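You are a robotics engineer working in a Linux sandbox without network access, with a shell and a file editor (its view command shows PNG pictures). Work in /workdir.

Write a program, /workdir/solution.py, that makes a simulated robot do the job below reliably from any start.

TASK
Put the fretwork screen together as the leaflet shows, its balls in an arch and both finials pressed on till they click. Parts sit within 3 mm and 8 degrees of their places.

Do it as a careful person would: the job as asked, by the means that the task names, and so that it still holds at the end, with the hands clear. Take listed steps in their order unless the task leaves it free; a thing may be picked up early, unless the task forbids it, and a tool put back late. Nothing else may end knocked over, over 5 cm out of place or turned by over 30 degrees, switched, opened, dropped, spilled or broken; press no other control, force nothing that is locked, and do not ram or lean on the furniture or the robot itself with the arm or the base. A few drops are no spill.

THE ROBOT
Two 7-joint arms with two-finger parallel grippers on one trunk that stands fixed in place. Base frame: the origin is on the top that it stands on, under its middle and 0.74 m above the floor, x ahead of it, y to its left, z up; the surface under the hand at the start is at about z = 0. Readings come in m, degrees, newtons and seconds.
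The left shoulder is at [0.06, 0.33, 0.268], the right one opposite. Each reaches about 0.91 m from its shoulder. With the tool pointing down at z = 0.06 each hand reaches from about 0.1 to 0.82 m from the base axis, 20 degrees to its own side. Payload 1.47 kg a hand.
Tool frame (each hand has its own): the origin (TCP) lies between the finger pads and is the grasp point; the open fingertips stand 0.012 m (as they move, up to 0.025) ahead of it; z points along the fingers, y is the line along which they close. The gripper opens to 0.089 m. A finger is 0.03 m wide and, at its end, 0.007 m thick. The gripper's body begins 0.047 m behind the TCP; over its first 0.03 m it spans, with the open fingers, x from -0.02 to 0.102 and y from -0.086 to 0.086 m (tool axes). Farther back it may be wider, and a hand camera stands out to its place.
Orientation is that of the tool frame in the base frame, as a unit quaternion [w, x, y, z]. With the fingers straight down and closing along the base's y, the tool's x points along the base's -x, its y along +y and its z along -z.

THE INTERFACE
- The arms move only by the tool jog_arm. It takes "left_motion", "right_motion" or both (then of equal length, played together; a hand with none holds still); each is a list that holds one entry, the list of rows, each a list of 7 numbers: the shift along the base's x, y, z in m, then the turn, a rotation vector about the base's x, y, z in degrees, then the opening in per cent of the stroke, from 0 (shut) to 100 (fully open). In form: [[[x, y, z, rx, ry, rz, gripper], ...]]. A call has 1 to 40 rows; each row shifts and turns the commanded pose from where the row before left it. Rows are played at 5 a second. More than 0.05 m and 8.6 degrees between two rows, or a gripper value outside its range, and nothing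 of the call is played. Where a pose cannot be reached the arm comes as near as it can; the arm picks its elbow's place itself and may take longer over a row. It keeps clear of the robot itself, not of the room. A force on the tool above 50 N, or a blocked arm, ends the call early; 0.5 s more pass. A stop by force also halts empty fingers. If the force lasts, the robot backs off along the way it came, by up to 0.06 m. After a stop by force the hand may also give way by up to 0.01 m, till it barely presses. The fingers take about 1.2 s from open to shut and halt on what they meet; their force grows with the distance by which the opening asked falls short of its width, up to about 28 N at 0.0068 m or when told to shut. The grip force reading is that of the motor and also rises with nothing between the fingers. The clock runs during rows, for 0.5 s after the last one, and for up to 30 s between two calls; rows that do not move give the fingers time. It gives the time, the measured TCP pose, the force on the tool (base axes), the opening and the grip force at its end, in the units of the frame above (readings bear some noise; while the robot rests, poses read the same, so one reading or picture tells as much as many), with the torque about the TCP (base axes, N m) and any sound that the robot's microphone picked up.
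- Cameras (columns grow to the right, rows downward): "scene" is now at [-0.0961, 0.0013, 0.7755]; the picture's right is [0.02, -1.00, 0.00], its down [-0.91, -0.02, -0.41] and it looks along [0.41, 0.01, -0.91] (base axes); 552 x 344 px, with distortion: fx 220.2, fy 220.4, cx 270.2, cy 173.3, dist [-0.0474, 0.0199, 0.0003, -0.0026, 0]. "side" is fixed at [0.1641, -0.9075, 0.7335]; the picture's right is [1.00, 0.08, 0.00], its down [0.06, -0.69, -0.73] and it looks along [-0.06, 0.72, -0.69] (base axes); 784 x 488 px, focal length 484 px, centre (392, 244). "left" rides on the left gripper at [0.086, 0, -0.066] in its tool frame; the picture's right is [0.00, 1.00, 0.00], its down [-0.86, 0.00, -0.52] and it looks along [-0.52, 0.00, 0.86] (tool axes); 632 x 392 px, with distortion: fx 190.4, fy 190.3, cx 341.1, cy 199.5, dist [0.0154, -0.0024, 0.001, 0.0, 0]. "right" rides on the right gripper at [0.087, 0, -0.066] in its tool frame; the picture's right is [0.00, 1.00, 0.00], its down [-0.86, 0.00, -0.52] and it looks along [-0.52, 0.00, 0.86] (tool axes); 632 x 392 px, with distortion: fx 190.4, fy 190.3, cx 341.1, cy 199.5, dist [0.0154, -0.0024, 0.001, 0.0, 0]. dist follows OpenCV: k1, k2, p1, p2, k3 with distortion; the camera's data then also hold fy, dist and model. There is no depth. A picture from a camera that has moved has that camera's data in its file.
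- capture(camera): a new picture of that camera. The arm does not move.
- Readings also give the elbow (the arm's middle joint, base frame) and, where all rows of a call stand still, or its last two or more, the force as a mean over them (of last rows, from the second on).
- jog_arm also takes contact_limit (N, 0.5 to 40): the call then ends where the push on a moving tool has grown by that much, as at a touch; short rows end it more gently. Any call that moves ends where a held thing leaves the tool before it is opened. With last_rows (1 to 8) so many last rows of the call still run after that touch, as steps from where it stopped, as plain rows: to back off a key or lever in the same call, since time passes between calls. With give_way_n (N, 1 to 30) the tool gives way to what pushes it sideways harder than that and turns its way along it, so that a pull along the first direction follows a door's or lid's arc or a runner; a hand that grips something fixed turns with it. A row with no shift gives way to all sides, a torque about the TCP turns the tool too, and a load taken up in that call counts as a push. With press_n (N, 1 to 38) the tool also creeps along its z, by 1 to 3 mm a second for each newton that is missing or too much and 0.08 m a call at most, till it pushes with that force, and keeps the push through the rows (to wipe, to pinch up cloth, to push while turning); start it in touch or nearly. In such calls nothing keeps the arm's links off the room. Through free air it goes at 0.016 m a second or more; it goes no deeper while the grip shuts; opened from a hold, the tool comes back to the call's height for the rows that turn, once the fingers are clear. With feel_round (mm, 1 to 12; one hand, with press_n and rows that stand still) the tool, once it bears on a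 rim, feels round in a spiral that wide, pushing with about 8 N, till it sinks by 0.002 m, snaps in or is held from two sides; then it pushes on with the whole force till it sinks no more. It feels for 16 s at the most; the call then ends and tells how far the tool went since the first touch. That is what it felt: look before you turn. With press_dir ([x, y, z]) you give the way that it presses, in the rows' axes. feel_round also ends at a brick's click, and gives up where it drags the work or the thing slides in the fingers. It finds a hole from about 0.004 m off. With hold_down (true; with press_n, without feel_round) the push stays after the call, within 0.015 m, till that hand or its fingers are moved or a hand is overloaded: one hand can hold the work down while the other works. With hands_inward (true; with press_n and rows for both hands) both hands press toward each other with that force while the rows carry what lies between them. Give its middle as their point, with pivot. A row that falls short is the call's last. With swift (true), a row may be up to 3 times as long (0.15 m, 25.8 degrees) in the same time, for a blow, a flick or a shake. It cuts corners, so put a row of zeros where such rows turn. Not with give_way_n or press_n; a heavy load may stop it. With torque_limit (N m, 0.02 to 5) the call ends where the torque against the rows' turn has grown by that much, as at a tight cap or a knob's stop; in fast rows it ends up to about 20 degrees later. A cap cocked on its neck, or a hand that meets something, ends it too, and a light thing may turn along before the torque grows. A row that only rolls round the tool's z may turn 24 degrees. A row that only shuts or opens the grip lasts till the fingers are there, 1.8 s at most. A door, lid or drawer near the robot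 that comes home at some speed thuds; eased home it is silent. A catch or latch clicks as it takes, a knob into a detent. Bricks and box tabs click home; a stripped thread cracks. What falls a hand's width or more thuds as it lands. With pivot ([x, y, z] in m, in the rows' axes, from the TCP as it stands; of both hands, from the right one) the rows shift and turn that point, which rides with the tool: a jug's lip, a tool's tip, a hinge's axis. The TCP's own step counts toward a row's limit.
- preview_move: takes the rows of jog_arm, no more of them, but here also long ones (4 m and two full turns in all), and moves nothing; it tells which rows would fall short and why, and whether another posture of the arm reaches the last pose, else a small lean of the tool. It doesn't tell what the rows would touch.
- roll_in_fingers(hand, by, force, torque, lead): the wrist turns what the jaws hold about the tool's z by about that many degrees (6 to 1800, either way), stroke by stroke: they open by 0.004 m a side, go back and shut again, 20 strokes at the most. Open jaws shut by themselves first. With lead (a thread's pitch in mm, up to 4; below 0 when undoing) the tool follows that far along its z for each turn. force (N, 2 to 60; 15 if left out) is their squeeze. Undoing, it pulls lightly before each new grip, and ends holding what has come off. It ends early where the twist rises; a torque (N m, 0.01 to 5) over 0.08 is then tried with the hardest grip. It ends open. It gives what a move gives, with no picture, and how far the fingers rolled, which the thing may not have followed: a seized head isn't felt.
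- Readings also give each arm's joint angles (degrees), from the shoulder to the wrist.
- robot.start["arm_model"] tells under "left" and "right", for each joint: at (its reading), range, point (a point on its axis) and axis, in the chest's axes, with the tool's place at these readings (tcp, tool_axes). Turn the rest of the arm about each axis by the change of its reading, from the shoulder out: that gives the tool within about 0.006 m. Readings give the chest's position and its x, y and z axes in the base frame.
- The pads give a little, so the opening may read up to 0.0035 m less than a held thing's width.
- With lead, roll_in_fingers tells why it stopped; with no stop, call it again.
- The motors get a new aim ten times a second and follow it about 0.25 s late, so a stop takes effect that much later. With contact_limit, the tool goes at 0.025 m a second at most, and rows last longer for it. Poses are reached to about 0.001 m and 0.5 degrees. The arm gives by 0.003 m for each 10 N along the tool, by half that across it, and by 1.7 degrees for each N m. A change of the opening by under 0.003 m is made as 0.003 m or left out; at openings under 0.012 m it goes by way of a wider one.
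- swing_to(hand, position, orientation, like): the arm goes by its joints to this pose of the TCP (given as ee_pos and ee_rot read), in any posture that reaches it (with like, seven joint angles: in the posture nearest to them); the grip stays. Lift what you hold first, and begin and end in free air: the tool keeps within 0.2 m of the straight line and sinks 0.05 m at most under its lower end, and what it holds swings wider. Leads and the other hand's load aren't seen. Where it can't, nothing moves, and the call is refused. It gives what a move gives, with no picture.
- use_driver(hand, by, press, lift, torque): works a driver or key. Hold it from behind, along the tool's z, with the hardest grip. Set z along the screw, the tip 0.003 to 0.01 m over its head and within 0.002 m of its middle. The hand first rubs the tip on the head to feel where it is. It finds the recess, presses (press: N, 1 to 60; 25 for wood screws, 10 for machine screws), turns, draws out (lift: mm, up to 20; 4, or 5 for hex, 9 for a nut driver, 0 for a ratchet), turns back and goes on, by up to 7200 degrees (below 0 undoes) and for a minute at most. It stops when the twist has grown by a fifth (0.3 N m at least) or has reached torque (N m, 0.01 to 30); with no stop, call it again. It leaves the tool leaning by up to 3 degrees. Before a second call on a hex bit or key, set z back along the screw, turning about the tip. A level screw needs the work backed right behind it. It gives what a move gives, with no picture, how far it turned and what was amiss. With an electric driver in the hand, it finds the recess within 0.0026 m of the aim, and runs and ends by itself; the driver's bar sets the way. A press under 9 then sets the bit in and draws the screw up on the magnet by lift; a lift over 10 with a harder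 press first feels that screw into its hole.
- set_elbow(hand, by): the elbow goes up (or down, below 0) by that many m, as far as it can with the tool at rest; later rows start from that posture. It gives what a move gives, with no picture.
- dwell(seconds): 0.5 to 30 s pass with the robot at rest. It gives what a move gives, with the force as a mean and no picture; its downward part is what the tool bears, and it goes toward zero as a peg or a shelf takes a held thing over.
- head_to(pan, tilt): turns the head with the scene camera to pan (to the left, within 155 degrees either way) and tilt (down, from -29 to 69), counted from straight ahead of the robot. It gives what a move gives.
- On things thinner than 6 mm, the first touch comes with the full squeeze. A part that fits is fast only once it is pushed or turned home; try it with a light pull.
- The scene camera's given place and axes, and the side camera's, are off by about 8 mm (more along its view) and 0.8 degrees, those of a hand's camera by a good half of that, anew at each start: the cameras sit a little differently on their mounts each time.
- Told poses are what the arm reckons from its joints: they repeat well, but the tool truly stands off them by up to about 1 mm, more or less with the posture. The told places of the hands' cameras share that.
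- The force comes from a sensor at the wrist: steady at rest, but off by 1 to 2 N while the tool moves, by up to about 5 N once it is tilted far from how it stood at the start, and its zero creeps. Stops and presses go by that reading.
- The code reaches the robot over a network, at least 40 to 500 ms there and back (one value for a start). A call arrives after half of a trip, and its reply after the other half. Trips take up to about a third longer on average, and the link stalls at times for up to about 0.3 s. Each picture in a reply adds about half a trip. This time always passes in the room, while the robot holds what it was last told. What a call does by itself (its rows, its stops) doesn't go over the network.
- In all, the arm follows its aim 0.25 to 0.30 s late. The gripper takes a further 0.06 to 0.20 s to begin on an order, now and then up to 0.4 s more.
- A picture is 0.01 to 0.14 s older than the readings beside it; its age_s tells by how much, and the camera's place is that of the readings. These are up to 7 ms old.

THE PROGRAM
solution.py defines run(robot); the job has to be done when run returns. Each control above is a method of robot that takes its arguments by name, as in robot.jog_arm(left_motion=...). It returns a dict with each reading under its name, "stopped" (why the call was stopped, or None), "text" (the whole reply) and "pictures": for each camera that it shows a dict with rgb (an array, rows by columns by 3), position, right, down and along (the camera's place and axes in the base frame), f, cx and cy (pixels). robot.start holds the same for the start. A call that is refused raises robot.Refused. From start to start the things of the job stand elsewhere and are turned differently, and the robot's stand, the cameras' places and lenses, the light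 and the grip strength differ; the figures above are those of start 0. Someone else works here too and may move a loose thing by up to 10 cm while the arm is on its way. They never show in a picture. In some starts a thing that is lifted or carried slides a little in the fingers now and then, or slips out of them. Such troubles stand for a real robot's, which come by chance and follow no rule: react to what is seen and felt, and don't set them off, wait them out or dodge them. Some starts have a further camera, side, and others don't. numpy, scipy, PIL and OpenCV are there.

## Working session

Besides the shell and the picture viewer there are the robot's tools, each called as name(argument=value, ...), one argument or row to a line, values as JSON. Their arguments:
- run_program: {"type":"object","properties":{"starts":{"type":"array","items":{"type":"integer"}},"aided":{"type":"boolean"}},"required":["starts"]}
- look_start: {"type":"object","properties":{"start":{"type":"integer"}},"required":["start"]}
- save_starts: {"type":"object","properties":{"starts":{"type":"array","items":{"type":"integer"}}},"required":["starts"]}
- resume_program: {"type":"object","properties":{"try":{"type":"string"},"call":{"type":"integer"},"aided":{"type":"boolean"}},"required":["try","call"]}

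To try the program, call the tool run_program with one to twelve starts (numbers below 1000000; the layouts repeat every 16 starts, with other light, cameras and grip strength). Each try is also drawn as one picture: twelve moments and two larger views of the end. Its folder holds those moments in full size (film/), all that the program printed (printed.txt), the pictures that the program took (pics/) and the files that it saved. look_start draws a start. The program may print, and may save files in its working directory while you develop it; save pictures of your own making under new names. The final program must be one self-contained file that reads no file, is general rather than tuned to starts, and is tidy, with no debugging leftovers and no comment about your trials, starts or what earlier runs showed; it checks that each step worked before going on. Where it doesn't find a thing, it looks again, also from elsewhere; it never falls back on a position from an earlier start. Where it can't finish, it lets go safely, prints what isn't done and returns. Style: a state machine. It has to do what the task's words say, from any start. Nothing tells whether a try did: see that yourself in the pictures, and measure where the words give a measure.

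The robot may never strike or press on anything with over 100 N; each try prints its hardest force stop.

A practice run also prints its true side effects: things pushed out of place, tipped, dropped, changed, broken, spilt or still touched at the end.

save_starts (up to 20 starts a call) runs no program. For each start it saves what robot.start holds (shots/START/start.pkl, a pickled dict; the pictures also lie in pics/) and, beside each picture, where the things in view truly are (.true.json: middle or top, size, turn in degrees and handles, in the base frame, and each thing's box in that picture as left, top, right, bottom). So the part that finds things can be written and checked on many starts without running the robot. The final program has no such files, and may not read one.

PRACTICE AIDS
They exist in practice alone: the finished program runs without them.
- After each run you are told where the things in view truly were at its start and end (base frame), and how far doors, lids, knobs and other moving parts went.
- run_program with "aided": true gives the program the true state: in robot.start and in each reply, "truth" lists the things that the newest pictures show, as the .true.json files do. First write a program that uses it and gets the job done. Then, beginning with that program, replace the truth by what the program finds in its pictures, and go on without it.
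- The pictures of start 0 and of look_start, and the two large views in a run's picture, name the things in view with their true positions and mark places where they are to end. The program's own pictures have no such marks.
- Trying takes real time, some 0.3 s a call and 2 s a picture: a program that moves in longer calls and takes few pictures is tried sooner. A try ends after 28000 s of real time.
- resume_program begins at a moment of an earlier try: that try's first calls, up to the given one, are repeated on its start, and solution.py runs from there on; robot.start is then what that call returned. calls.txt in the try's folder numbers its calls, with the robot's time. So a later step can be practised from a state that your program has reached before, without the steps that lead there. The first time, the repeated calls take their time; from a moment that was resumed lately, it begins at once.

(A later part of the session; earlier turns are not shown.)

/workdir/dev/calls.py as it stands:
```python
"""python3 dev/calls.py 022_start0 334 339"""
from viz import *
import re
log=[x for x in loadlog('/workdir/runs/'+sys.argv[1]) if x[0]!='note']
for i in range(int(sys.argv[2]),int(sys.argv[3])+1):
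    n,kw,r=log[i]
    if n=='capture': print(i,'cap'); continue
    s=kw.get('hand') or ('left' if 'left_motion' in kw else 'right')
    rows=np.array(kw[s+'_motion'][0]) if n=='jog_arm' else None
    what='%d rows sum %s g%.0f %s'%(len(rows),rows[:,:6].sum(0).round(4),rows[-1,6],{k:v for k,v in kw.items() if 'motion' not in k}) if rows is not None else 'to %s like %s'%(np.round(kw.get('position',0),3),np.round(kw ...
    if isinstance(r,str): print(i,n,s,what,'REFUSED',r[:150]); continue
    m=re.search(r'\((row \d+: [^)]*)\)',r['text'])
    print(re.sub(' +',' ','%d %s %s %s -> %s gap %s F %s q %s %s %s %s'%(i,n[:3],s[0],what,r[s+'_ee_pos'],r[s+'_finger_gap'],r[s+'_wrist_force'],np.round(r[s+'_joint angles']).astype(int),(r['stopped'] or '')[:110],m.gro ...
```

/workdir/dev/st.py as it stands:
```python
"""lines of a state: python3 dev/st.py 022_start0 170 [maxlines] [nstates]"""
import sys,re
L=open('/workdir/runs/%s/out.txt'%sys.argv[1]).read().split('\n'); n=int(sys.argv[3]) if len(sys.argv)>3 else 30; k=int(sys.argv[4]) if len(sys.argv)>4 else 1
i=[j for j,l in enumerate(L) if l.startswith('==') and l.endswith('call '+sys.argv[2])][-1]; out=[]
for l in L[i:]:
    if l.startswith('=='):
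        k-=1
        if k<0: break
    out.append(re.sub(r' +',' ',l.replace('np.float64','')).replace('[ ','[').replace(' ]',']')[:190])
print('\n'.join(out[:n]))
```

```bash
cd /workdir; cat src/50_hand.py
```

```text
# ----------------------------------------------------------------------------- the robot

REST = np.array([-12, -47, 0, 55, 0, 50, 0])
LINE_OF_SIGHT = 11      # degrees from the fingers' direction to the middle of the picture's free part


def rows_along(line):
    return [np.r_[b[:3, 3] - a[:3, 3], turn_between(a, b)] for a, b in zip(line, line[1:])]


class Body:
    """The robot with its latest readings, its two hands and its head."""

    def __init__(self, robot, bench):
        self.robot, self.readings = robot, dict(robot.start)
        self.hands = [Hand(self, side, bench) for side in ('left', 'right')]
        self.whites = {}
        self.snaps = 0          # how many have been heard

    def call(self, control, **arguments):
        reply = getattr(self.robot, control)(**arguments)
        self.readings.update(reply)
        self.snaps += any(sound in str(reply.get('heard')) for sound in ('snap', 'click'))
        if reply.get('heard'):  # DEV
            print('   heard', reply['heard'])  # DEV
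        return reply

    def view(self, camera, picture=None, T=None):
        picture = picture or self.robot.capture(camera=camera)['pictures'][camera]
        view = View(picture, camera_pose(picture) if T is None else T, (8, 0.8) if camera == 'scene' else (5, 0.5))
        view.hide(np.vstack([hand.spheres() for hand in self.hands]))
        known = self.whites.setdefault(camera, [])
        known.append(view.table_colour())
        view.balance(np.median([white for white, _ in sorted(known, key=lambda item: -item[1])[:len(known) // 2 + 1]], 0))
        return view


class Hand:
    """One arm with its gripper and camera."""

    def __init__(self, body, side, bench):
        self.body, self.side, self.bench = body, side, bench
        self.arm = Arm(side, body.readings)
        self.opening = STROKE
        self.part = None                # what it holds
        self.hold = np.eye(4)           # the pose of that part in the tool frame
        self.pinch = None               # where on the part the fingers are
        self.rail = None                # the bottom rail as this hand has measured it
        self.attempt = None             # the pose at which it is trying to work
        self.failures = []              # such poses at which it went wrong
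        self.way_out = None             # in a tight spot: the pose to draw back to, and the opening to let go with
        self.told_mount = inverse(self.T) @ camera_pose(body.readings['pictures'][side])
        self.correction = np.eye(4)     # from the camera's told place to its true one
        self.wobble = (5, 0.5)

    def reading(self, name):
        return np.array(self.body.readings[f'{self.side}_{name}'], float)

    @property
    def T(self):
        return pose(self.reading('ee_pos'), Rotation.from_quat(np.roll(self.reading('ee_rot'), -1)).as_matrix())

    @property
    def posture(self):
        return self.reading('joint angles')

    @property
    def gap(self):
        return float(self.reading('finger_gap'))

    @property
    def mount(self):
        return self.told_mount @ self.correction

    @property
    def load(self):
        return None if self.part is None else moved_spheres(self.hold, self.part.shape.spheres())

    @property
    def bend(self):
        """The side to which the wrist has to stay bent; an empty hand is free."""
        return 0 if self.part is None else np.sign(self.posture[5])

    @property
    def other(self):
        return next(hand for hand in self.body.hands if hand is not self)

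    def spheres(self):
        centres, radii = self.arm.spheres(self.posture, gripper_spheres(self.gap))
        return np.column_stack([centres[0], radii])

    def space(self):
        """Where the arm may go as it is, with what it holds."""
        tool = gripper_spheres(self.gap)
        tool = tool if self.part is None else np.vstack([tool, self.load])
        return Space(self.arm, tool, self.bench.solids(), self.other.spheres(), self.bend)

    def work_space(self, gap, without=(), extra=(), bend=0):
        """Where the bare arm may go with its fingers at a gap, once the other arm rests."""
        centres, radii = self.other.arm.spheres(REST * self.other.arm.signs, gripper_spheres(STROKE))
        return Space(self.arm, gripper_spheres(gap), self.bench.solids(without) + list(extra),
                     np.column_stack([centres[0], radii]), bend or self.bend)

    def grudge(self, T):
        """The cost of trying again much as before."""
        return 120 * sum(distance(T, bad) < 0.03 and np.linalg.norm(turn_between(T, bad)) < 35 for bad in self.failures)

    # --- moving

    def motion(self, rows):
        """Rows of shifts and turns as the robot takes them, with the fingers left as they are."""
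        opening = float(np.clip(100 * self.opening / STROKE, 0, 100))
        return {f'{self.side}_motion': [[[*map(float, row), opening] for row in rows]]}

    def play(self, rows, **options):
        """Play rows of shifts and turns; returns why they were stopped, if they were."""
        for first in range(0, len(rows), 40):
            reply = self.body.call('jog_arm', **self.motion(rows[first:first + 40]), **options)
            if reply['stopped']:
                print('   stopped:', reply['stopped'], self.T[:3, 3].round(4), self.reading('wrist_force'))  # DEV
                return reply['stopped']
        return None

    def jog(self, *poses, pace=0.03, settle=0, **options):
        """Move along straight lines through the poses, by pace a row at the most and with a halt at each corner."""
        rows = []
        for leg in zip([self.T, *poses], poses):
            rows += [np.zeros(6)] * bool(rows) + rows_along(line_through(leg, pace, min(8.0, 280 * pace)))
        return self.play(rows + [np.zeros(6)] * settle, **options)

    def would_follow(self, poses):
        """Whether the controller, which keeps the robot clear of itself, would jog through the poses."""
        reply = self.body.robot.preview_move(**self.motion(rows_along(line_through([self.T, *poses], 0.1, 45))[:40]))
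        print('   preview:', reply['text'][:200]) if 'short' in reply['text'] or len(self.body.robot.log) < 60 else None  # DEV
        return f'{self.side} hand would fall short' not in reply

    def move(self, *poses, **options):
        """A jog through free air."""
        stop = self.jog(*poses, **options)
        if stop or distance(self.T, poses[-1]) > 0.008:
            raise Setback(f'the {self.side} hand did not get through: {stop or "it fell short"}')

    def trim(self, T, tolerance=0.0004):
        """Take out what a move has missed of a pose."""
        for _ in range(2):
            if distance(self.T, T) > tolerance or np.linalg.norm(turn_between(self.T, T)) > 600 * tolerance:
                self.jog(T, pace=0.01, settle=1)

    def grip(self, opening):
        if abs(opening - self.opening) > 0.001:
            self.opening = opening
            self.play([np.zeros(6)] * 2)

    def swing(self, posture, space):
        """Go to a posture by the joints, planning anew if the arm strays; False if there is no way."""
        for _ in range(3):
            for step in space.route(self.posture, posture) or ():
                T = self.arm.tool(step)
                try:
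                    reply = self.body.call('swing_to', hand=self.side, position=T[:3, 3].tolist(), like=step.tolist(),
                                           orientation=np.roll(Rotation.from_matrix(T[:3, :3]).as_quat(), 1).tolist())
                except self.body.robot.Refused:
                    print('   swing refused', step.round())  # DEV
                    return False
                if reply['stopped']:
                    raise Setback(f'the {self.side} arm was stopped: {reply["stopped"]}')
                if np.array_equal(step, posture):
                    return True
                if np.abs(self.posture - step).max() > 12:
                    break
            else:
                break
        return False

    def rest(self):
        posture = REST * self.arm.signs
        for _ in range(3):
            if np.abs(self.posture - posture).max() < 15 or self.swing(posture, self.space()):
                return
            self.back_off()
        raise Setback(f'no clear way for the {self.side} arm to its rest')

    def draw_back(self):
        """Leave a tight spot by the way out that was noted on the way in."""
        if self.way_out:
            (T, opening), self.way_out = self.way_out, None
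            if opening:
                self.grip(opening)
            if self.jog(T, pace=0.008, settle=1):
                raise Setback(f'the {self.side} hand was stopped as it drew back')

    def back_off(self, length=0.05):
        """Leave a tight spot by the straight way that is clearest."""
        space, back = self.space(), -self.T[:3, 2]
        ways = [back, Z, unit(back + Z), *unit(ring(6) + Z), *ring(6)]
        goals = [shifted(self.T, length * way) for way in ways]
        gaps = [space.tool_gaps(line_through([self.T, goal], 0.008)[1:]).mean() - 0.0005 * i
                + min(space.line_gap(self.posture, [self.T, goal], False), 0) for i, goal in enumerate(goals)]
        self.jog(goals[int(np.argmax(gaps))], pace=0.005, contact_limit=12)

    def jog_cost(self, poses, line, space, approach):
        """The cost for the arm of a jog through the poses and on along a line; None if only the arm's links are in the way."""
        travel = self.arm.follow(self.posture, line_through([self.T, *poses], 0.024, 12))[0]
        if not np.all(self.arm.slack(travel) > 3) or np.abs(np.diff(travel, axis=0)).max() > 25:
            return np.inf
        gaps = space.gaps(travel, False)
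        if gaps.min() <= min(0.004, gaps[0] - 0.001):
            return None
        onward = self.arm.follow(travel[-1], line_through(line))[0]
        if not np.all(self.arm.slack(onward) > 3) or approach.gaps(onward, False).min() <= 0:
            return np.inf
        return 0.6 * space.effort(travel[1:], travel[:-1]).sum() + approach.strain(onward, approach.gaps(onward, False)).max()

    def jog_way(self, line, space, approach):
        """The first clear jog to the start of a line that can then go on along it: (cost, poses) or None."""
        if np.linalg.norm(turn_between(self.T, line[0])) < 170:
            for poses in space.arches(self.T, line[0]):
                cost = self.jog_cost(poses, line, space, approach)
                if cost is not None:
                    return (cost, poses) if np.isfinite(cost) else None
        return None

    def jog_to(self, line, space, approach):
        """Jog to the start of a line, low down if there is a load; False if there is no way."""
        jog = self.jog_way(line, space, approach)
        if not jog:
            return False
        low = self.part and distance(self.T, line[0]) > 0.1 and space.low_way(self.T, line[0])
        ways = [low] if low and (self.jog_cost(low, line, space, approach) or np.inf) < jog[0] + 150 else []
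        for poses in ways + [jog[1]]:
            if self.would_follow(poses):
                self.move(*poses, pace=0.045 if self.part is None else 0.03, settle=1)
                return True
        return False

    def go(self, choices, approach=None, patience=6):
        """Go to the start of the best of some lines of poses, given as (cost, line); returns its index.

        approach is the space in which the line itself will be followed."""
        space, ways = self.space(), []
        approach = approach or space
        for tried, i in enumerate(np.argsort([cost for cost, _ in choices], kind='stable')[:60]):
            cost, line = choices[i]
            if len(ways) > 2 and (tried >= patience or cost + 40 > min(way[0] for way in ways)):
                break
            jog = self.jog_way(line, space, approach)
            if jog:
                ways.append((cost + jog[0], i, None))
            if not jog or jog[0] > 150:
                ways += [(cost + effort + (80 if self.part is None else 200), i, posture)
                         for effort, posture in approach.postures_for(line, self.posture)[:2]]
        for _, i, posture in sorted(ways, key=lambda way: way[0])[:8]:
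            line = choices[i][1]
            if self.jog_to(line, space, approach) if posture is None else space.gaps(posture)[0] > 0 and self.swing(posture, space):
                if len(line) == 1 or (approach.line_gap(self.posture, line, False) > -0.003 and self.would_follow(line[1:])):
                    return i
        raise Setback(f'the {self.side} hand cannot get there')

    # --- looking

    def look(self):
        view = self.body.view(self.side, T=self.T @ self.mount)
        view.tool, view.told, view.wobble = self.T, self.T @ self.told_mount, np.array(self.wobble)
        return view

    def steady_look(self):
        self.play([np.zeros(6)])
        return self.look()

    def viewpoint(self, target, reach, yaw, tilt):
        """The tool pose whose camera sees the target from a distance, tilted from straight down towards yaw."""
        R = tool_axes(yaw, tilt - LINE_OF_SIGHT)
        sight = np.sin(np.radians(tilt)) * heading(yaw) - np.cos(np.radians(tilt)) * Z
        return pose(target - reach * sight - R @ self.mount[:3, 3], R)

    def look_at(self, target, reach, yaw, tilt, leeway=1.0, without=()):
        """Take a picture of a point from as near the wished viewpoint as the arm gets with a free line of sight."""
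        space = self.space()
        options = [(abs(a) / leeway + 3 * abs(b) + 400 * (r - 1), self.viewpoint(target, reach * r, yaw + a, tilt + b))
                   for a in range(-180, 180, 20) for b in (0, -15, 15) for r in (1, 1.2, 1.45)]
        poses = np.array([T for _, T in options])
        eyes = (poses @ self.mount)[:, :3, 3]
        screens = self.bench.screens(without) + [rod(self.arm.shoulder * [1, s, 0], self.arm.shoulder * [1, s, 1], 0.05) for s in (-1, 1)]
        usable = (space.tool_gaps(poses) > 0.015) & ~hidden(target, eyes, [s for s in screens if s.distances(target) > 0.004])
        self.go([(3 * cost, [T]) for (cost, T), good in zip(options, usable) if good], patience=3)
        return self.steady_look()
```

```bash
cd /workdir/dev; python3 calls.py 024_start1 328 340 | cut -c1-260; grep -n "preview" ../runs/024_start1/out.txt | head -5; python3 st.py 024_start1 592 30 3 | cut -c1-200
```

```text
3:   preview: every row is in reach
4:   preview: every row is in reach
5:   preview: every row is in reach
7:   preview: every row is in reach
8:   preview: every row is in reach
== fetch ('top rail', 0.0) clock 907.5 cpu 95 call 592
 take top rail left lean 0 pinch (0.036, 0.009) at [0. 0. 0.018] cost 46 opening 0.058 z [0. -0. -1.] yaw -94 q [11. 16. 26. 124. -11. 42. -49.]
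 sight top rail q0.31 n198 moved [1.6 -2.5 -0.] turned [-0. 0. -1.6]
Setback: the top rail is no longer where it was
== recover ('top rail', 0.0) clock 913.7 cpu 95 call 598
== choose ('top rail', 0.0) clock 915.0 cpu 95 call 599Traceback (most recent call last):
  File "/workdir/dev/calls.py", line 13, in <module>
    print(re.sub(' +',' ','%d %s %s %s -> %s gap %s F %s q %s %s %s %s'%(i,n[:3],s[0],what,r[s+'_ee_pos'],r[s+'_finger_gap'],r[s+'_wrist_force'],np.round(r[s+'_joint angles']).astype(int),(r['stopped'] or '')[:110],m.group(1) if m else '',r.get('heard') or '')).replace('[ ','['))
                                                                                           ~^^^^^^^^^^^^^
KeyError: 'left_ee_pos'
```

View /workdir/runs/024_start5/film.png

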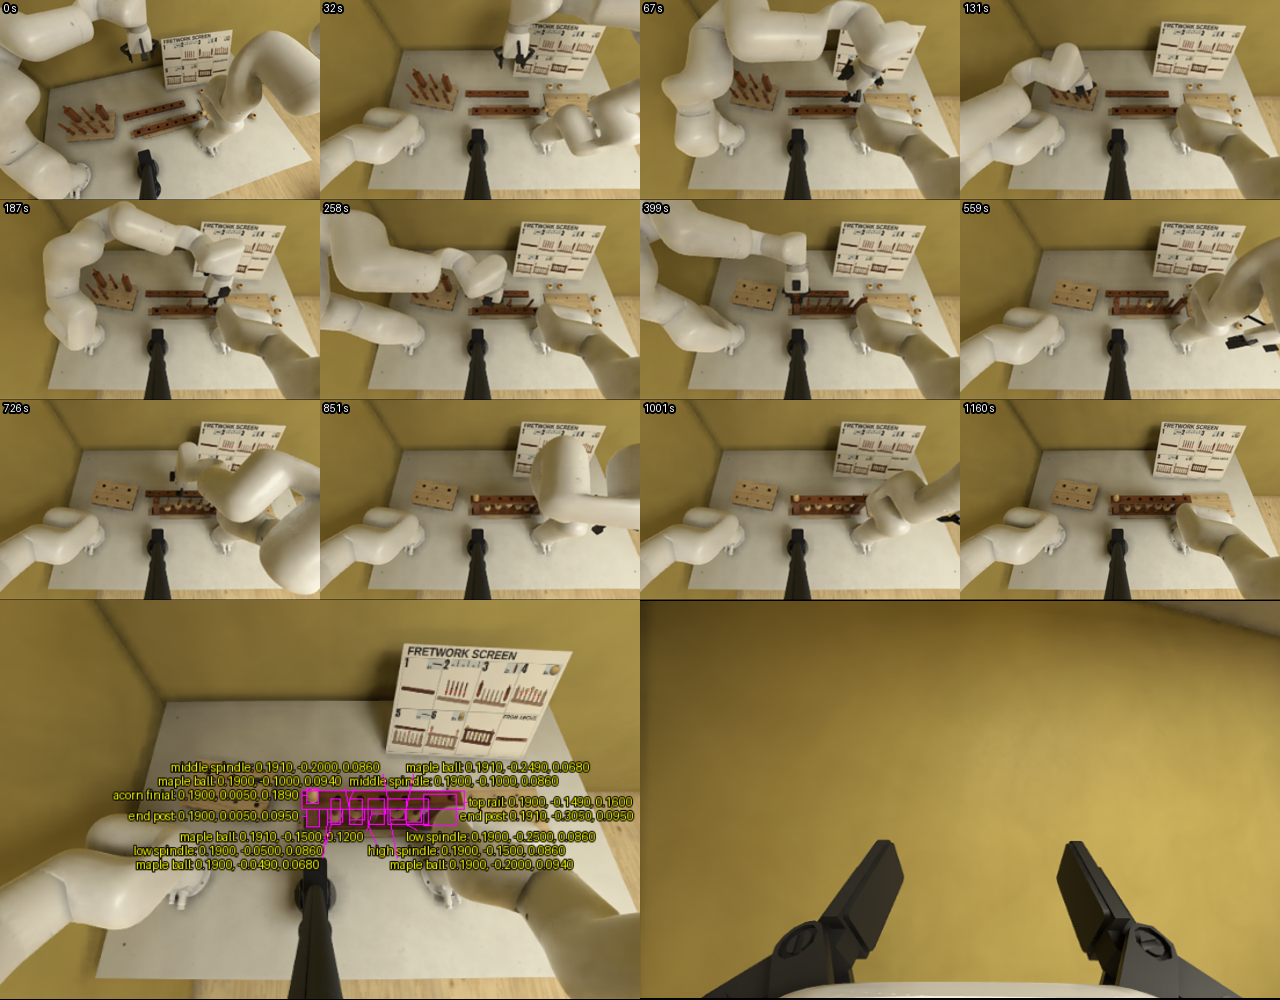

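```bash
cd /workdir/dev; sed -i "s/    if n=='capture': print(i,'cap'); continue/    if n in ('capture','preview_move'): print(i,n[:3]); continue/" calls.py; python3 calls.py 024_start1 328 340 | cut -c1-260; cat block.py; cat state.py; cat ../src/60_bench.py
```

```text
328 pre
329 jog l 1 rows sum [0. 0. 0. 0. 0. 0.] g56 {} -> [0.3683, 0.2054, 0.2012] gap 0.0504 F [0.2, 0.2, 0.2] q [17 -13 3 133 4 74 10] 
330 cap
331 jog l 15 rows sum [-0.0146 0.0028 -0.0577 0.0795 -0.1775 0.4467] g56 {'contact_limit': 5.0} -> [0.3539, 0.2088, 0.1435] gap 0.0504 F [-0.2, 0.2, -0.1] q [17 -11 3 142 4 64 10] 
332 cap
333 jog l 2 rows sum [-0.0003 -0.0004 -0.0004 0.1349 -0.1456 -0.5772] g56 {} -> [0.3539, 0.2078, 0.1428] gap 0.0504 F [0.1, 0.2, -0.1] q [17 -11 3 142 4 64 9] 
334 jog l 2 rows sum [0. 0. 0. 0. 0. 0.] g0 {} -> [0.3539, 0.2078, 0.1428] gap 0.0281 F [0.2, 0.0, 0.2] q [17 -11 3 142 4 64 9] 
335 jog l 9 rows sum [0. 0. 0.035 0. 0. 0. ] g0 {'contact_limit': 14.0} -> [0.3553, 0.2073, 0.1807] gap 0.012 F [0.8, -0.4, 4.7] q [17 -14 3 138 4 71 10] stopped in row 9 (left hand): the force on the tool changed by as much as was asked; the commanded pose no
336 jog l 2 rows sum [0. 0. 0. 0. 0. 0.] g56 {} -> [0.3551, 0.2074, 0.1807] gap 0.0499 F [0.0, 0.1, -0.2] q [17 -14 3 138 4 71 10] 
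337 jog l 5 rows sum [0.0078 -0.001 0.029 -0.0084 -0.1133 -0.0007] g56 {} -> [0.3616, 0.2074, 0.2071] gap 0.0499 F [0.1, 0.3, -0.2] q [16 -15 3 134 4 75 10] 
338 jog l 2 rows sum [0. 0. 0. 0. 0. 0.] g100 {} -> [0.3616, 0.2073, 0.2069] gap 0.0888 F [0.1, 0.2, -0.3] q [16 -15 3 134 4 75 10] 
339 pre
340 jog l 14 rows sum [-0.023 -0.0365 0.0007 9.3464 5.0531 -101.3904] g100 {} -> [0.3383, 0.1706, 0.2088] gap 0.0888 F [0.0, 0.3, -0.1] q [33 -21 11 142 -20 70 -58] 
from state import *
import sys,collections
S=__import__('build').load()
def why(job,hand,part):
    B=job.bench; width=S.PINCHES[part.kind].width
    grips=[(style,frame@tool) for frame in S.frames(part) for style,tool in S.holds(part.kind)]
    grips=[g for g in grips if g[1][2,2]<-.45]
    named=[('room%d'%i,s) for i,s in enumerate(B.room())]+[(t.kind+('*' if t is part else ''),s) for t in B.things for s in t.solids()]
    rows=[]
    for style,T in grips:
        line=np.array([S.backed(T,b) for b in np.linspace(0,S.STANDOFF,5)])
        tool=S.gripper_spheres(width+.011)
        c=tool[:,:3]@np.swapaxes(line[:,:3,:3],1,2)+line[:,None,:3,3]
        g=sorted((float((s.distances(c)-tool[:,3]).min()),n) for n,s in named)
        rows.append((g[0][0],style,round(S.yaw_of(T)),[(round(a*1000,1),n) for a,n in g[:3]]))
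    for r in sorted(rows,key=lambda r:-r[0])[:6]: print('  ',r[1:])
if __name__=='__main__':
    job=surveyed(S,sys.argv[1]); x,y=map(float,sys.argv[2:4])
    part=min(job.bench.loose(*S.PART_KINDS),key=lambda t:np.linalg.norm(t.middle[:2]-(x,y)))
    print(part.kind,part.middle.round(4),part.T[:3,2].round(2),part.tilt)
    hand=job.hands_for(part.middle)[0]; why(job,hand,part); print(len(S.ways_to_take(hand,part)))
from data import *
import os,io,contextlib
def surveyed(S,run,fresh=False):
    """job with the bench as the survey of this run leaves it"""
    d='/workdir/runs/'+run; log=loadlog(d); cache='/workdir/tmp/sv_%s.pkl'%run
    class R(Fake):
        def note(s,*a): pass
    job=S.Job(R(log)); B=job.bench
    if fresh or not os.path.exists(cache):
        b,head,views,truth=survey_views(S,d); rail=coarse_rail(S,head)
        f=S.Fit(S.SHAPES['bottom rail'],S.plank_poses(views[:4],'red',S.SHAPES['bottom rail'].high,1,near=rail[:3,3],radius=.032)[0][1],views[:4],(8,8,.3,.1,.1,3),.012)
        T=f.T@S.flat_pose(0,0,0,180*(f.T[1,0]<0)); B.put('bottom rail',T); B.put('jig',T); B.edges=[(e,w,0) for e,w in S.table_edges(views)]
        B.put('leaflet',S.leaflet_pose([head])); B.put('leaflet',S.leaflet_pose(views,B.of_kind('leaflet')[0].T[:2,3],(.045,.04),.003))
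        with contextlib.redirect_stdout(io.StringIO()): B.review(views)
        pickle.dump(([(t.kind,t.T) for t in B.things],B.edges),open(cache,'wb')); job.views=views
    things,B.edges=pickle.load(open(cache,'rb')); B.things=[S.Thing(*t) for t in things]; B.surveyed=True
    for h in job.body.hands: h.rail=B.rail.T
    return job
def build_up(S,job,step):
    B=job.bench
    for seat in B.seats:
        if seat.step<step:
            p=B.loose(seat.kind)[0]; p.T=B.rail.T@seat.place; p.seat=seat; seat.part=p; seat.home=True


# ----------------------------------------------------------------------------- what is on the table

TALLEST_PART = 0.19
LEAFLET_HEIGHT = 0.265
UPRIGHTS = (*SHOULDERS, 'post')
SMALL_PARTS = ('ball', 'finial')
PART_KINDS = (*UPRIGHTS, *SMALL_PARTS, 'top rail')
CONVINCING = 0.55       # the least quality of a fit that counts as seeing a thing


class Thing:
    """A part or a fixture; seat is where on the screen it has been set in."""

    def __init__(self, kind, T, quality=1.0):
        self.kind, self.T, self.quality, self.seat = kind, T, quality, None
        self.stays_in_reach = False     # known to be within reach when the screen stands

    @property
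    def shape(self):
        return SHAPES[self.kind]

    @property
    def middle(self):
        return apply(self.T, self.shape.middle)

    @property
    def tilt(self):
        tilt = angle(self.T[:3, 2], Z)
        return min(tilt, 180 - tilt) if self.kind in ('ball', 'top rail') else tilt

    @property
    def stands_in_hole(self):
        return self.kind in UPRIGHTS and self.tilt < 20

    def solids(self):
        return self.shape.solids(self.T, 0.006 if self.kind == 'leaflet' else 0.0)


class Seat:
    """A part's place on the screen; entry is how far above it the part first meets what takes it."""

    def __init__(self, step, kind, x, height, entry):
        self.step, self.kind, self.entry = step, kind, entry
        self.place = pose((x / 1000, 0, height))
        self.part = None
        self.home = False       # whether that part needs no more pressing


def leaflet_seats():
    """The leaflet's steps: spindles in an arch, posts, balls, top rail, finials."""
    arch = ('low spindle', 'middle spindle', 'high spindle', 'middle spindle', 'low spindle')
    return ([Seat(0, kind, x, 0.007, TENON) for kind, x in zip(arch, SPINDLE_HOLES)]
            + [Seat(1, 'post', x, 0.007, TENON) for x in POST_HOLES]
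            + [Seat(2, 'ball', x, 0.007 + SHOULDERS[kind] / 1000, 0.157 - SHOULDERS[kind] / 1000) for kind, x in zip(arch, SPINDLE_HOLES)]
            + [Seat(3, 'top rail', 0, 0.151, 0.032)]
            + [Seat(4, 'finial', x, 0.169, 0.014) for x in POST_HOLES])


class Bench:
    """What is known of the table and of the things on it."""

    def __init__(self):
        self.edges = []         # of the table: (pose, is a wall, margin)
        self.things = []
        self.seats = leaflet_seats()
        self.surveyed = False

    def of_kind(self, *kinds):
        return [thing for thing in self.things if thing.kind in kinds]

    def loose(self, *kinds):
        return [thing for thing in self.of_kind(*kinds) if thing.seat is None]

    def wanted(self, *kinds):
        """The kind of each part that the screen still lacks and whose place is not known."""
        return [kind for kind in kinds for _ in range(sum(seat.kind == kind for seat in self.seats) - len(self.of_kind(kind)))]

    def neighbours(self, part):
        """The other parts that lie close beside one."""
        spheres = moved_spheres(part.T, part.shape.spheres())
        return [other for other in self.loose(*PART_KINDS) if other is not part and not other.stands_in_hole
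                and clearance(spheres[None, :, :3], spheres[:, 3], other.solids())[0] < 0.02]

    def put(self, kind, T):
        """Note the pose of a thing of which there is only one."""
        self.things = [thing for thing in self.things if thing.kind != kind] + [Thing(kind, T)]

    @property
    def rail(self):
        return self.of_kind('bottom rail')[0]

    def room(self):
        """The table, the walls and the mast; low down, fingers may feel their way a little past the table's edge."""
        walls = [Solid(edge @ pose((0.25 + back - margin, 0, 1 + foot)), (0.5, 4, 2))
                 for edge, wall, margin in self.edges if wall for back, foot in ((0, 0.09), (0.015, -0.2))]
        return [slab((-0.3, -1.2, -0.2), (1.0, 1.2, 0))] + walls + MAST

    def brinks(self):
        """Where no part should be pushed: past the table's edges and in among the robot's columns."""
        return [Solid(edge @ pose(X * 0.25), (0.5, 4, 4)) for edge, _, _ in self.edges] + [slab((-0.5, -1, 0), (0.11, 1, 1))]

    def screens(self, without=()):
        """What can stand in the way of a look."""
        return MAST + [solid for thing in self.things if thing not in without and thing.kind != 'peg' for solid in thing.solids()]

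    def solids(self, without=()):
        """What can stand in the way of a move."""
        if self.surveyed:
            return self.room() + [solid for thing in self.things if thing not in without for solid in thing.solids()]
        leaflets = [solid for thing in self.of_kind('leaflet') for solid in thing.shape.solids(thing.T, 0.03)]
        return self.room() + [slab((0.05, -1, 0), (0.7, 1, TALLEST_PART))] + (leaflets or [slab((0.4, -1, 0), (0.7, 1, LEAFLET_HEIGHT + 0.01))])

    def finished_screen(self):
        return [solid for seat in self.seats for solid in SHAPES[seat.kind].solids(self.rail.T @ seat.place)]

    def covers(self, thing, points, margin=0.0):
        """Which points lie over or under a flat thing."""
        return np.any([solid.distances(points * [1, 1, 0] + Z * solid.T[2, 3]) < margin for solid in thing.solids()], 0)

    def ground(self, near=(0.3, 0), radius=0.9, step=0.004):
        """Points on the table, and on the boards that lie on it, round a place."""
        points = lattice((-0.17, 0.65, step), (-0.9, 0.9, step), 0).reshape(-1, 3)
        points = points[np.linalg.norm(points[:, :2] - near[:2], axis=1) < radius]
        for edge, _, _ in self.edges:
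            points = points[apply(inverse(edge), points)[:, 0] < 0.01]
        for thing in self.of_kind('board', 'block', 'jig'):
            points[self.covers(thing, points), 2] = thing.shape.high[2]
        return points

    # --- reading pictures

    def fit(self, thing, views, shift=3.0, T=None, shape=None):
        """Fit a thing that lies about, or another pose or shape in its stead; it may be off by shift mm."""
        T, shape = thing.T if T is None else T, shape or thing.shape
        if thing.kind in SMALL_PARTS:
            spread, pivot = (shift, shift, 1.5, 8, 8, 8), None
        elif thing.stands_in_hole:
            spread, pivot = (shift, shift, 0.5, 0.5, 0.5, 6), T[:3, 3]
        elif thing.kind in UPRIGHTS or thing.tilt > 2:
            spread, pivot = (shift, shift, 3, 4, 4, 4), None
        else:
            spread, pivot = (shift, shift, 0.3, 0.1, 0.1, 0.5 * shift), None
        return Fit(shape, T, views, spread, 0.0013 * shift, self.screens([thing]), pivot)

    def find_plank(self, kind, views, near=(0.3, 0), radius=0.9):
        """Look for the top rail, the board or the block."""
        shape, best = SHAPES[kind], None
        others = [thing for thing in self.things if thing.kind != kind]
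        covered = [solid for thing in others for solid in thing.shape.solids(thing.T, 0.002) if thing.kind not in ('jig', 'peg')]
        for score, T in plank_poses(views, shape.colour, shape.high, 2, covered, near, radius):
            thing = Thing(kind, T)
            fit = self.fit(thing, witnesses(views, thing.middle + 0.015 * Z, self.screens(self.of_kind(*UPRIGHTS, kind)), 5), 7)
            print(f'   {kind} {score:.2f} q{fit.quality:.2f} {fit.T[:2, 3].round(3)}')  # DEV
            if score > 0.3 and fit.quality > 0.3 and (best is None or score + fit.quality > best[0]):
                best = (score + fit.quality, fit.T)
        if best:
            self.put(kind, best[1])

    def find_block(self, views):
        """The full block lies under the middle of the uprights, along their rows."""
        places = np.array([thing.T[:2, 3] for thing in self.loose(*UPRIGHTS) if thing.stands_in_hole])
        if len(places) > 3:
            along = np.linalg.svd(places - places.mean(0))[2][0]
            self.put('block', axis_pose((*places.mean(0), 0), Z, (*along, 0)))
            self.find_plank('block', views, places.mean(0), 0.012)

    def find_pegs(self, views):
        """The board may lie either way round; its pegs tell which."""
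        for board in self.of_kind('board'):
            ways = [apply(board.T @ flat_pose(0, 0, 0, yaw), np.array(PEGS) / 1000) for yaw in (0, 180)]
            places = max(ways, key=lambda way: sightings(views, SHAPES['peg'], [Z], way + 0.005 * Z).sum())
            self.things = [thing for thing in self.things if thing.kind != 'peg'] + [Thing('peg', pose(place)) for place in places]

    def find_uprights(self, views, near=(0.3, 0), radius=0.9):
        """Look for the spindles and posts that are wanted, standing in the block."""
        kinds = self.wanted(*UPRIGHTS)
        places = self.ground(near, radius) * [1, 1, 0]
        for thing in self.of_kind(*UPRIGHTS, 'leaflet', 'bottom rail'):
            places = places[~self.covers(thing, places, 0.015)]
        found = [Thing('high spindle', pose(place + 0.007 * Z))
                 for place in upright_places(views, places, len(kinds), self.screens(self.of_kind('block')))]
        self.things += found
        for shift in (6, 3):
            fits = [self.upright_fits(thing, views, shift) for thing in found]
            costs = np.array([[-fit[kind].quality for kind in kinds] for fit in fits]).reshape(len(found), len(kinds))
            for i, j in zip(*linear_sum_assignment(costs)):
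                found[i].kind, found[i].T, found[i].quality = kinds[j], fits[i][kinds[j]].T, -costs[i, j]
        for thing, fit in zip(found, fits):  # DEV
            print('   upright', thing.kind, thing.T[:2, 3].round(4), [round(f.quality, 2) for f in fit.values()], round(yaw_of(thing.T) % 90))  # DEV
        self.things = [thing for thing in self.things if thing not in found or thing.quality > 0.45]

    def upright_fits(self, thing, views, shift):
        views = witnesses(views, thing.middle, MAST, 6)
        fits = {kind: self.fit(thing, views, shift, shape=SHAPES[kind]) for kind in SHOULDERS}
        posts = [self.fit(thing, views, shift, thing.T @ flat_pose(0, 0, 0, yaw), SHAPES['post']) for yaw in (0, 22, 45, 68)]
        return {**fits, 'post': max(posts, key=lambda fit: fit.quality)}

    def is_sure(self, thing, views):
        """Whether a find needs no closer look."""
        seen = witnesses(views, thing.middle + 0.005 * Z, self.screens(), 2)
        return thing.quality > CONVINCING and len(seen) > 1 and np.linalg.norm(seen[0].eye - thing.middle) < 0.5

    def find_fallen(self, views):
        """Look for wanted spindles and posts that lie or lean somewhere; returns the places of doubtful ones."""
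        floors = [Solid(edge @ pose(X * 2), (4, 8, 0.002)) for edge, wall, _ in self.edges if not wall] + [slab((-4, -4, -0.002), (-0.15, 4, 0))]
        known = [solid for thing in self.things if thing.shape.colour == 'red' for solid in thing.shape.solids(thing.T, 0.004)]
        points = self.ground(step=0.004)[:, None] + np.outer(np.r_[0.005:0.03:0.005, 0.03:0.13:0.008], Z)
        points = stray_red(views, points.reshape(-1, 3), known + floors, self.screens())
        found = [self.fallen_part(ends, witnesses(views, np.mean(ends, 0) + 0.01 * Z, self.screens(), 5))
                 for ends in sticks_among(points, SHAPES['post'].high[2], 4)]
        found.sort(key=lambda thing: -thing.quality)
        for thing in found:  # DEV
            print('   fallen', thing.kind, thing.middle.round(4), round(thing.tilt, 1), round(thing.quality, 2))  # DEV
        if found and self.is_sure(found[0], views):
            self.things.append(found[0])
            return self.find_fallen(views) if self.wanted(*UPRIGHTS) else []
        return [thing.middle for thing in found[:2] if thing.quality > 0.25]

    def fallen_part(self, ends, views):
        """The wanted spindle or post that best explains something red between two ends."""
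        things = []
        for kind, (foot, top) in itertools.product(sorted(set(self.wanted(*UPRIGHTS))), (ends, ends[::-1])):
            shape, axis = SHAPES[kind], unit(top - foot)
            lack = min(abs(shape.high[2] - np.linalg.norm(top - foot)), 0.1)
            slides = np.linspace(0, lack, 1 + int(lack / 0.012))
            for slide in slides - slides.mean():
                thing = Thing(kind, shape.centred((foot + top) / 2 + slide * axis, axis, Z))
                thing.T = self.fit(thing, views, 7).T
                fit = self.fit(thing, views)
                things.append(Thing(kind, fit.T, fit.quality))
        return max(things, key=lambda thing: thing.quality)

    def find_small_parts(self, views, spot):
        """Look for the balls and finials that are wanted; returns the places of doubtful ones.

        A ball is doubtful while its bore is not plain, unless it lies at the spot that the views were taken for."""
        screens, places = self.screens(), self.ground(step=0.0025)
        for thing in self.things:
            if thing.kind not in ('board', 'block', 'jig', 'peg') and thing.shape.solids(thing.T)[0].low[2] < 0.03:
                places = places[~self.covers(thing, places, 0.008 if thing.kind != 'leaflet' else -0.03)]
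        places = places[colour_map(views, 'pale', places + 0.017 * Z, screens) > 0.2]
        guesses = []
        for kind, axes, height in (('ball', [Z], 0.0165), ('finial', [Z], 0.02), ('finial', unit(ring(18) - 0.1 * Z), 0.0125)):
            if self.wanted(kind):
                scores = sightings(views, SHAPES[kind], axes, places + height * Z, screens)
                guesses += [(kind, places[i] + height * Z, axes[scores[i].argmax()])
                            for i in peaks(places, scores.max(1, initial=0), 0.02, 0.2, 4 + len(self.wanted(*SMALL_PARTS)))]
        found = [self.small_part(kind, middle, axis, witnesses(views, middle, screens, 5)) for kind, middle, axis in guesses]
        doubtful = []
        for thing in sorted(found, key=lambda thing: -thing.quality):
            apart = all(np.linalg.norm(other.middle - thing.middle) > 0.024 for other in self.of_kind(*SMALL_PARTS) + doubtful)
            if apart and thing.quality > 0.3:  # DEV
                print('   small', thing.kind, thing.middle.round(4), round(thing.tilt), round(thing.quality, 2))  # DEV
            if apart and thing.quality > 0.3 and self.wanted(thing.kind):
                plain = (thing.kind != 'ball' or np.linalg.norm(thing.middle[:2] - spot[:2]) < 0.03
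                         or bore_evidence(witnesses(views, thing.middle, screens, 5), thing.middle, thing.T[None, :3, 2])[0] > 0.35)
                (self.things if plain and self.is_sure(thing, views) else doubtful).append(thing)
        return [thing.middle for thing in doubtful[:3]]

    def small_part(self, kind, middle, axis, views):
        """Make the best of a guess at a ball or a finial."""
        if kind == 'ball':
            axes = [dome(6)[bore_evidence(views, middle, dome(6)).argmax()]]
        else:
            axes = [axis, axis * [-1, -1, 1]][:1 + (axis[2] < 0.5)]
        things = [Thing(kind, SHAPES[kind].centred(middle, axis)) for axis in axes]
        fit = max((self.fit(thing, views) for thing in things), key=lambda fit: fit.quality)
        return Thing(kind, fit.T, fit.quality)

    def review(self, views, near=(0.3, 0), radius=0.9):
        """Forget what the views no longer bear out round a place, and look for all that is missing there.

        Returns the places that are worth a closer look."""
        for thing in self.loose(*PART_KINDS, 'block', 'board'):
            seen = witnesses(views, thing.middle + 0.003 * Z, self.screens([thing]))
            if np.linalg.norm(thing.middle[:2] - near[:2]) < radius and len(seen) > 1:
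                fit = self.fit(thing, seen)
                print(f'   review {thing.kind} {thing.middle.round(3)} q{fit.quality:.2f}')  # DEV
                if fit.quality < 0.35:
                    self.things.remove(thing)
        if self.wanted(*UPRIGHTS):
            self.find_uprights(views, near, radius)
        if not self.of_kind('block'):
            self.find_block(views)
        for kind in ('top rail', 'block', 'board'):
            if not self.of_kind(kind):
                self.find_plank(kind, views, near, radius)
                if kind == 'board':
                    self.find_pegs(views)
        return ((self.find_fallen(views) if self.wanted(*UPRIGHTS) else [])
                + (self.find_small_parts(views, near) if self.wanted(*SMALL_PARTS) else []))

    def free_places(self, part):
        """Poses on the bare table at which a part would lie as it does now, but in the open; the best first."""
        places = self.ground(part.middle, 0.4, 0.02)
        for edge, _, _ in self.edges:
            places = places[apply(inverse(edge), places)[:, 0] < -0.12]
        places, room = places[(places[:, 2] == 0) & (places[:, 0] > self.rail.T[0, 3])], 0.05
        floor = apply(part.T, part.shape.edges[:, :3])[:, 2].min()
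        yaws = (0, yaw_of(self.rail.T) - yaw_of(part.T))[:1 + (part.kind == 'top rail')]
        lying = [flat_pose(0, 0, -floor, yaw) @ shifted(part.T, -part.middle * [1, 1, 0]) for yaw in yaws]
        poses = np.array([shifted(T, place) for T in lying for place in places])
        spheres = part.shape.spheres()
        centres = spheres[:, :3] @ np.swapaxes(poses[:, :3, :3], 1, 2) + poses[:, None, :3, 3]
        others = room + clearance(centres, spheres[:, 3] + room, self.solids([part])[1:])
        screen = room + clearance(centres, spheres[:, 3] + room, self.finished_screen())
        costs = np.linalg.norm((poses[:, :3, 3] - part.T[:3, 3])[:, :2], axis=1) - 8 * np.minimum(others, 0.05) - 8 * screen
        return poses[peaks(poses[:, :3, 3], np.where(others > 0.012, -costs, -np.inf), 0.03, -np.inf, 6)]
```

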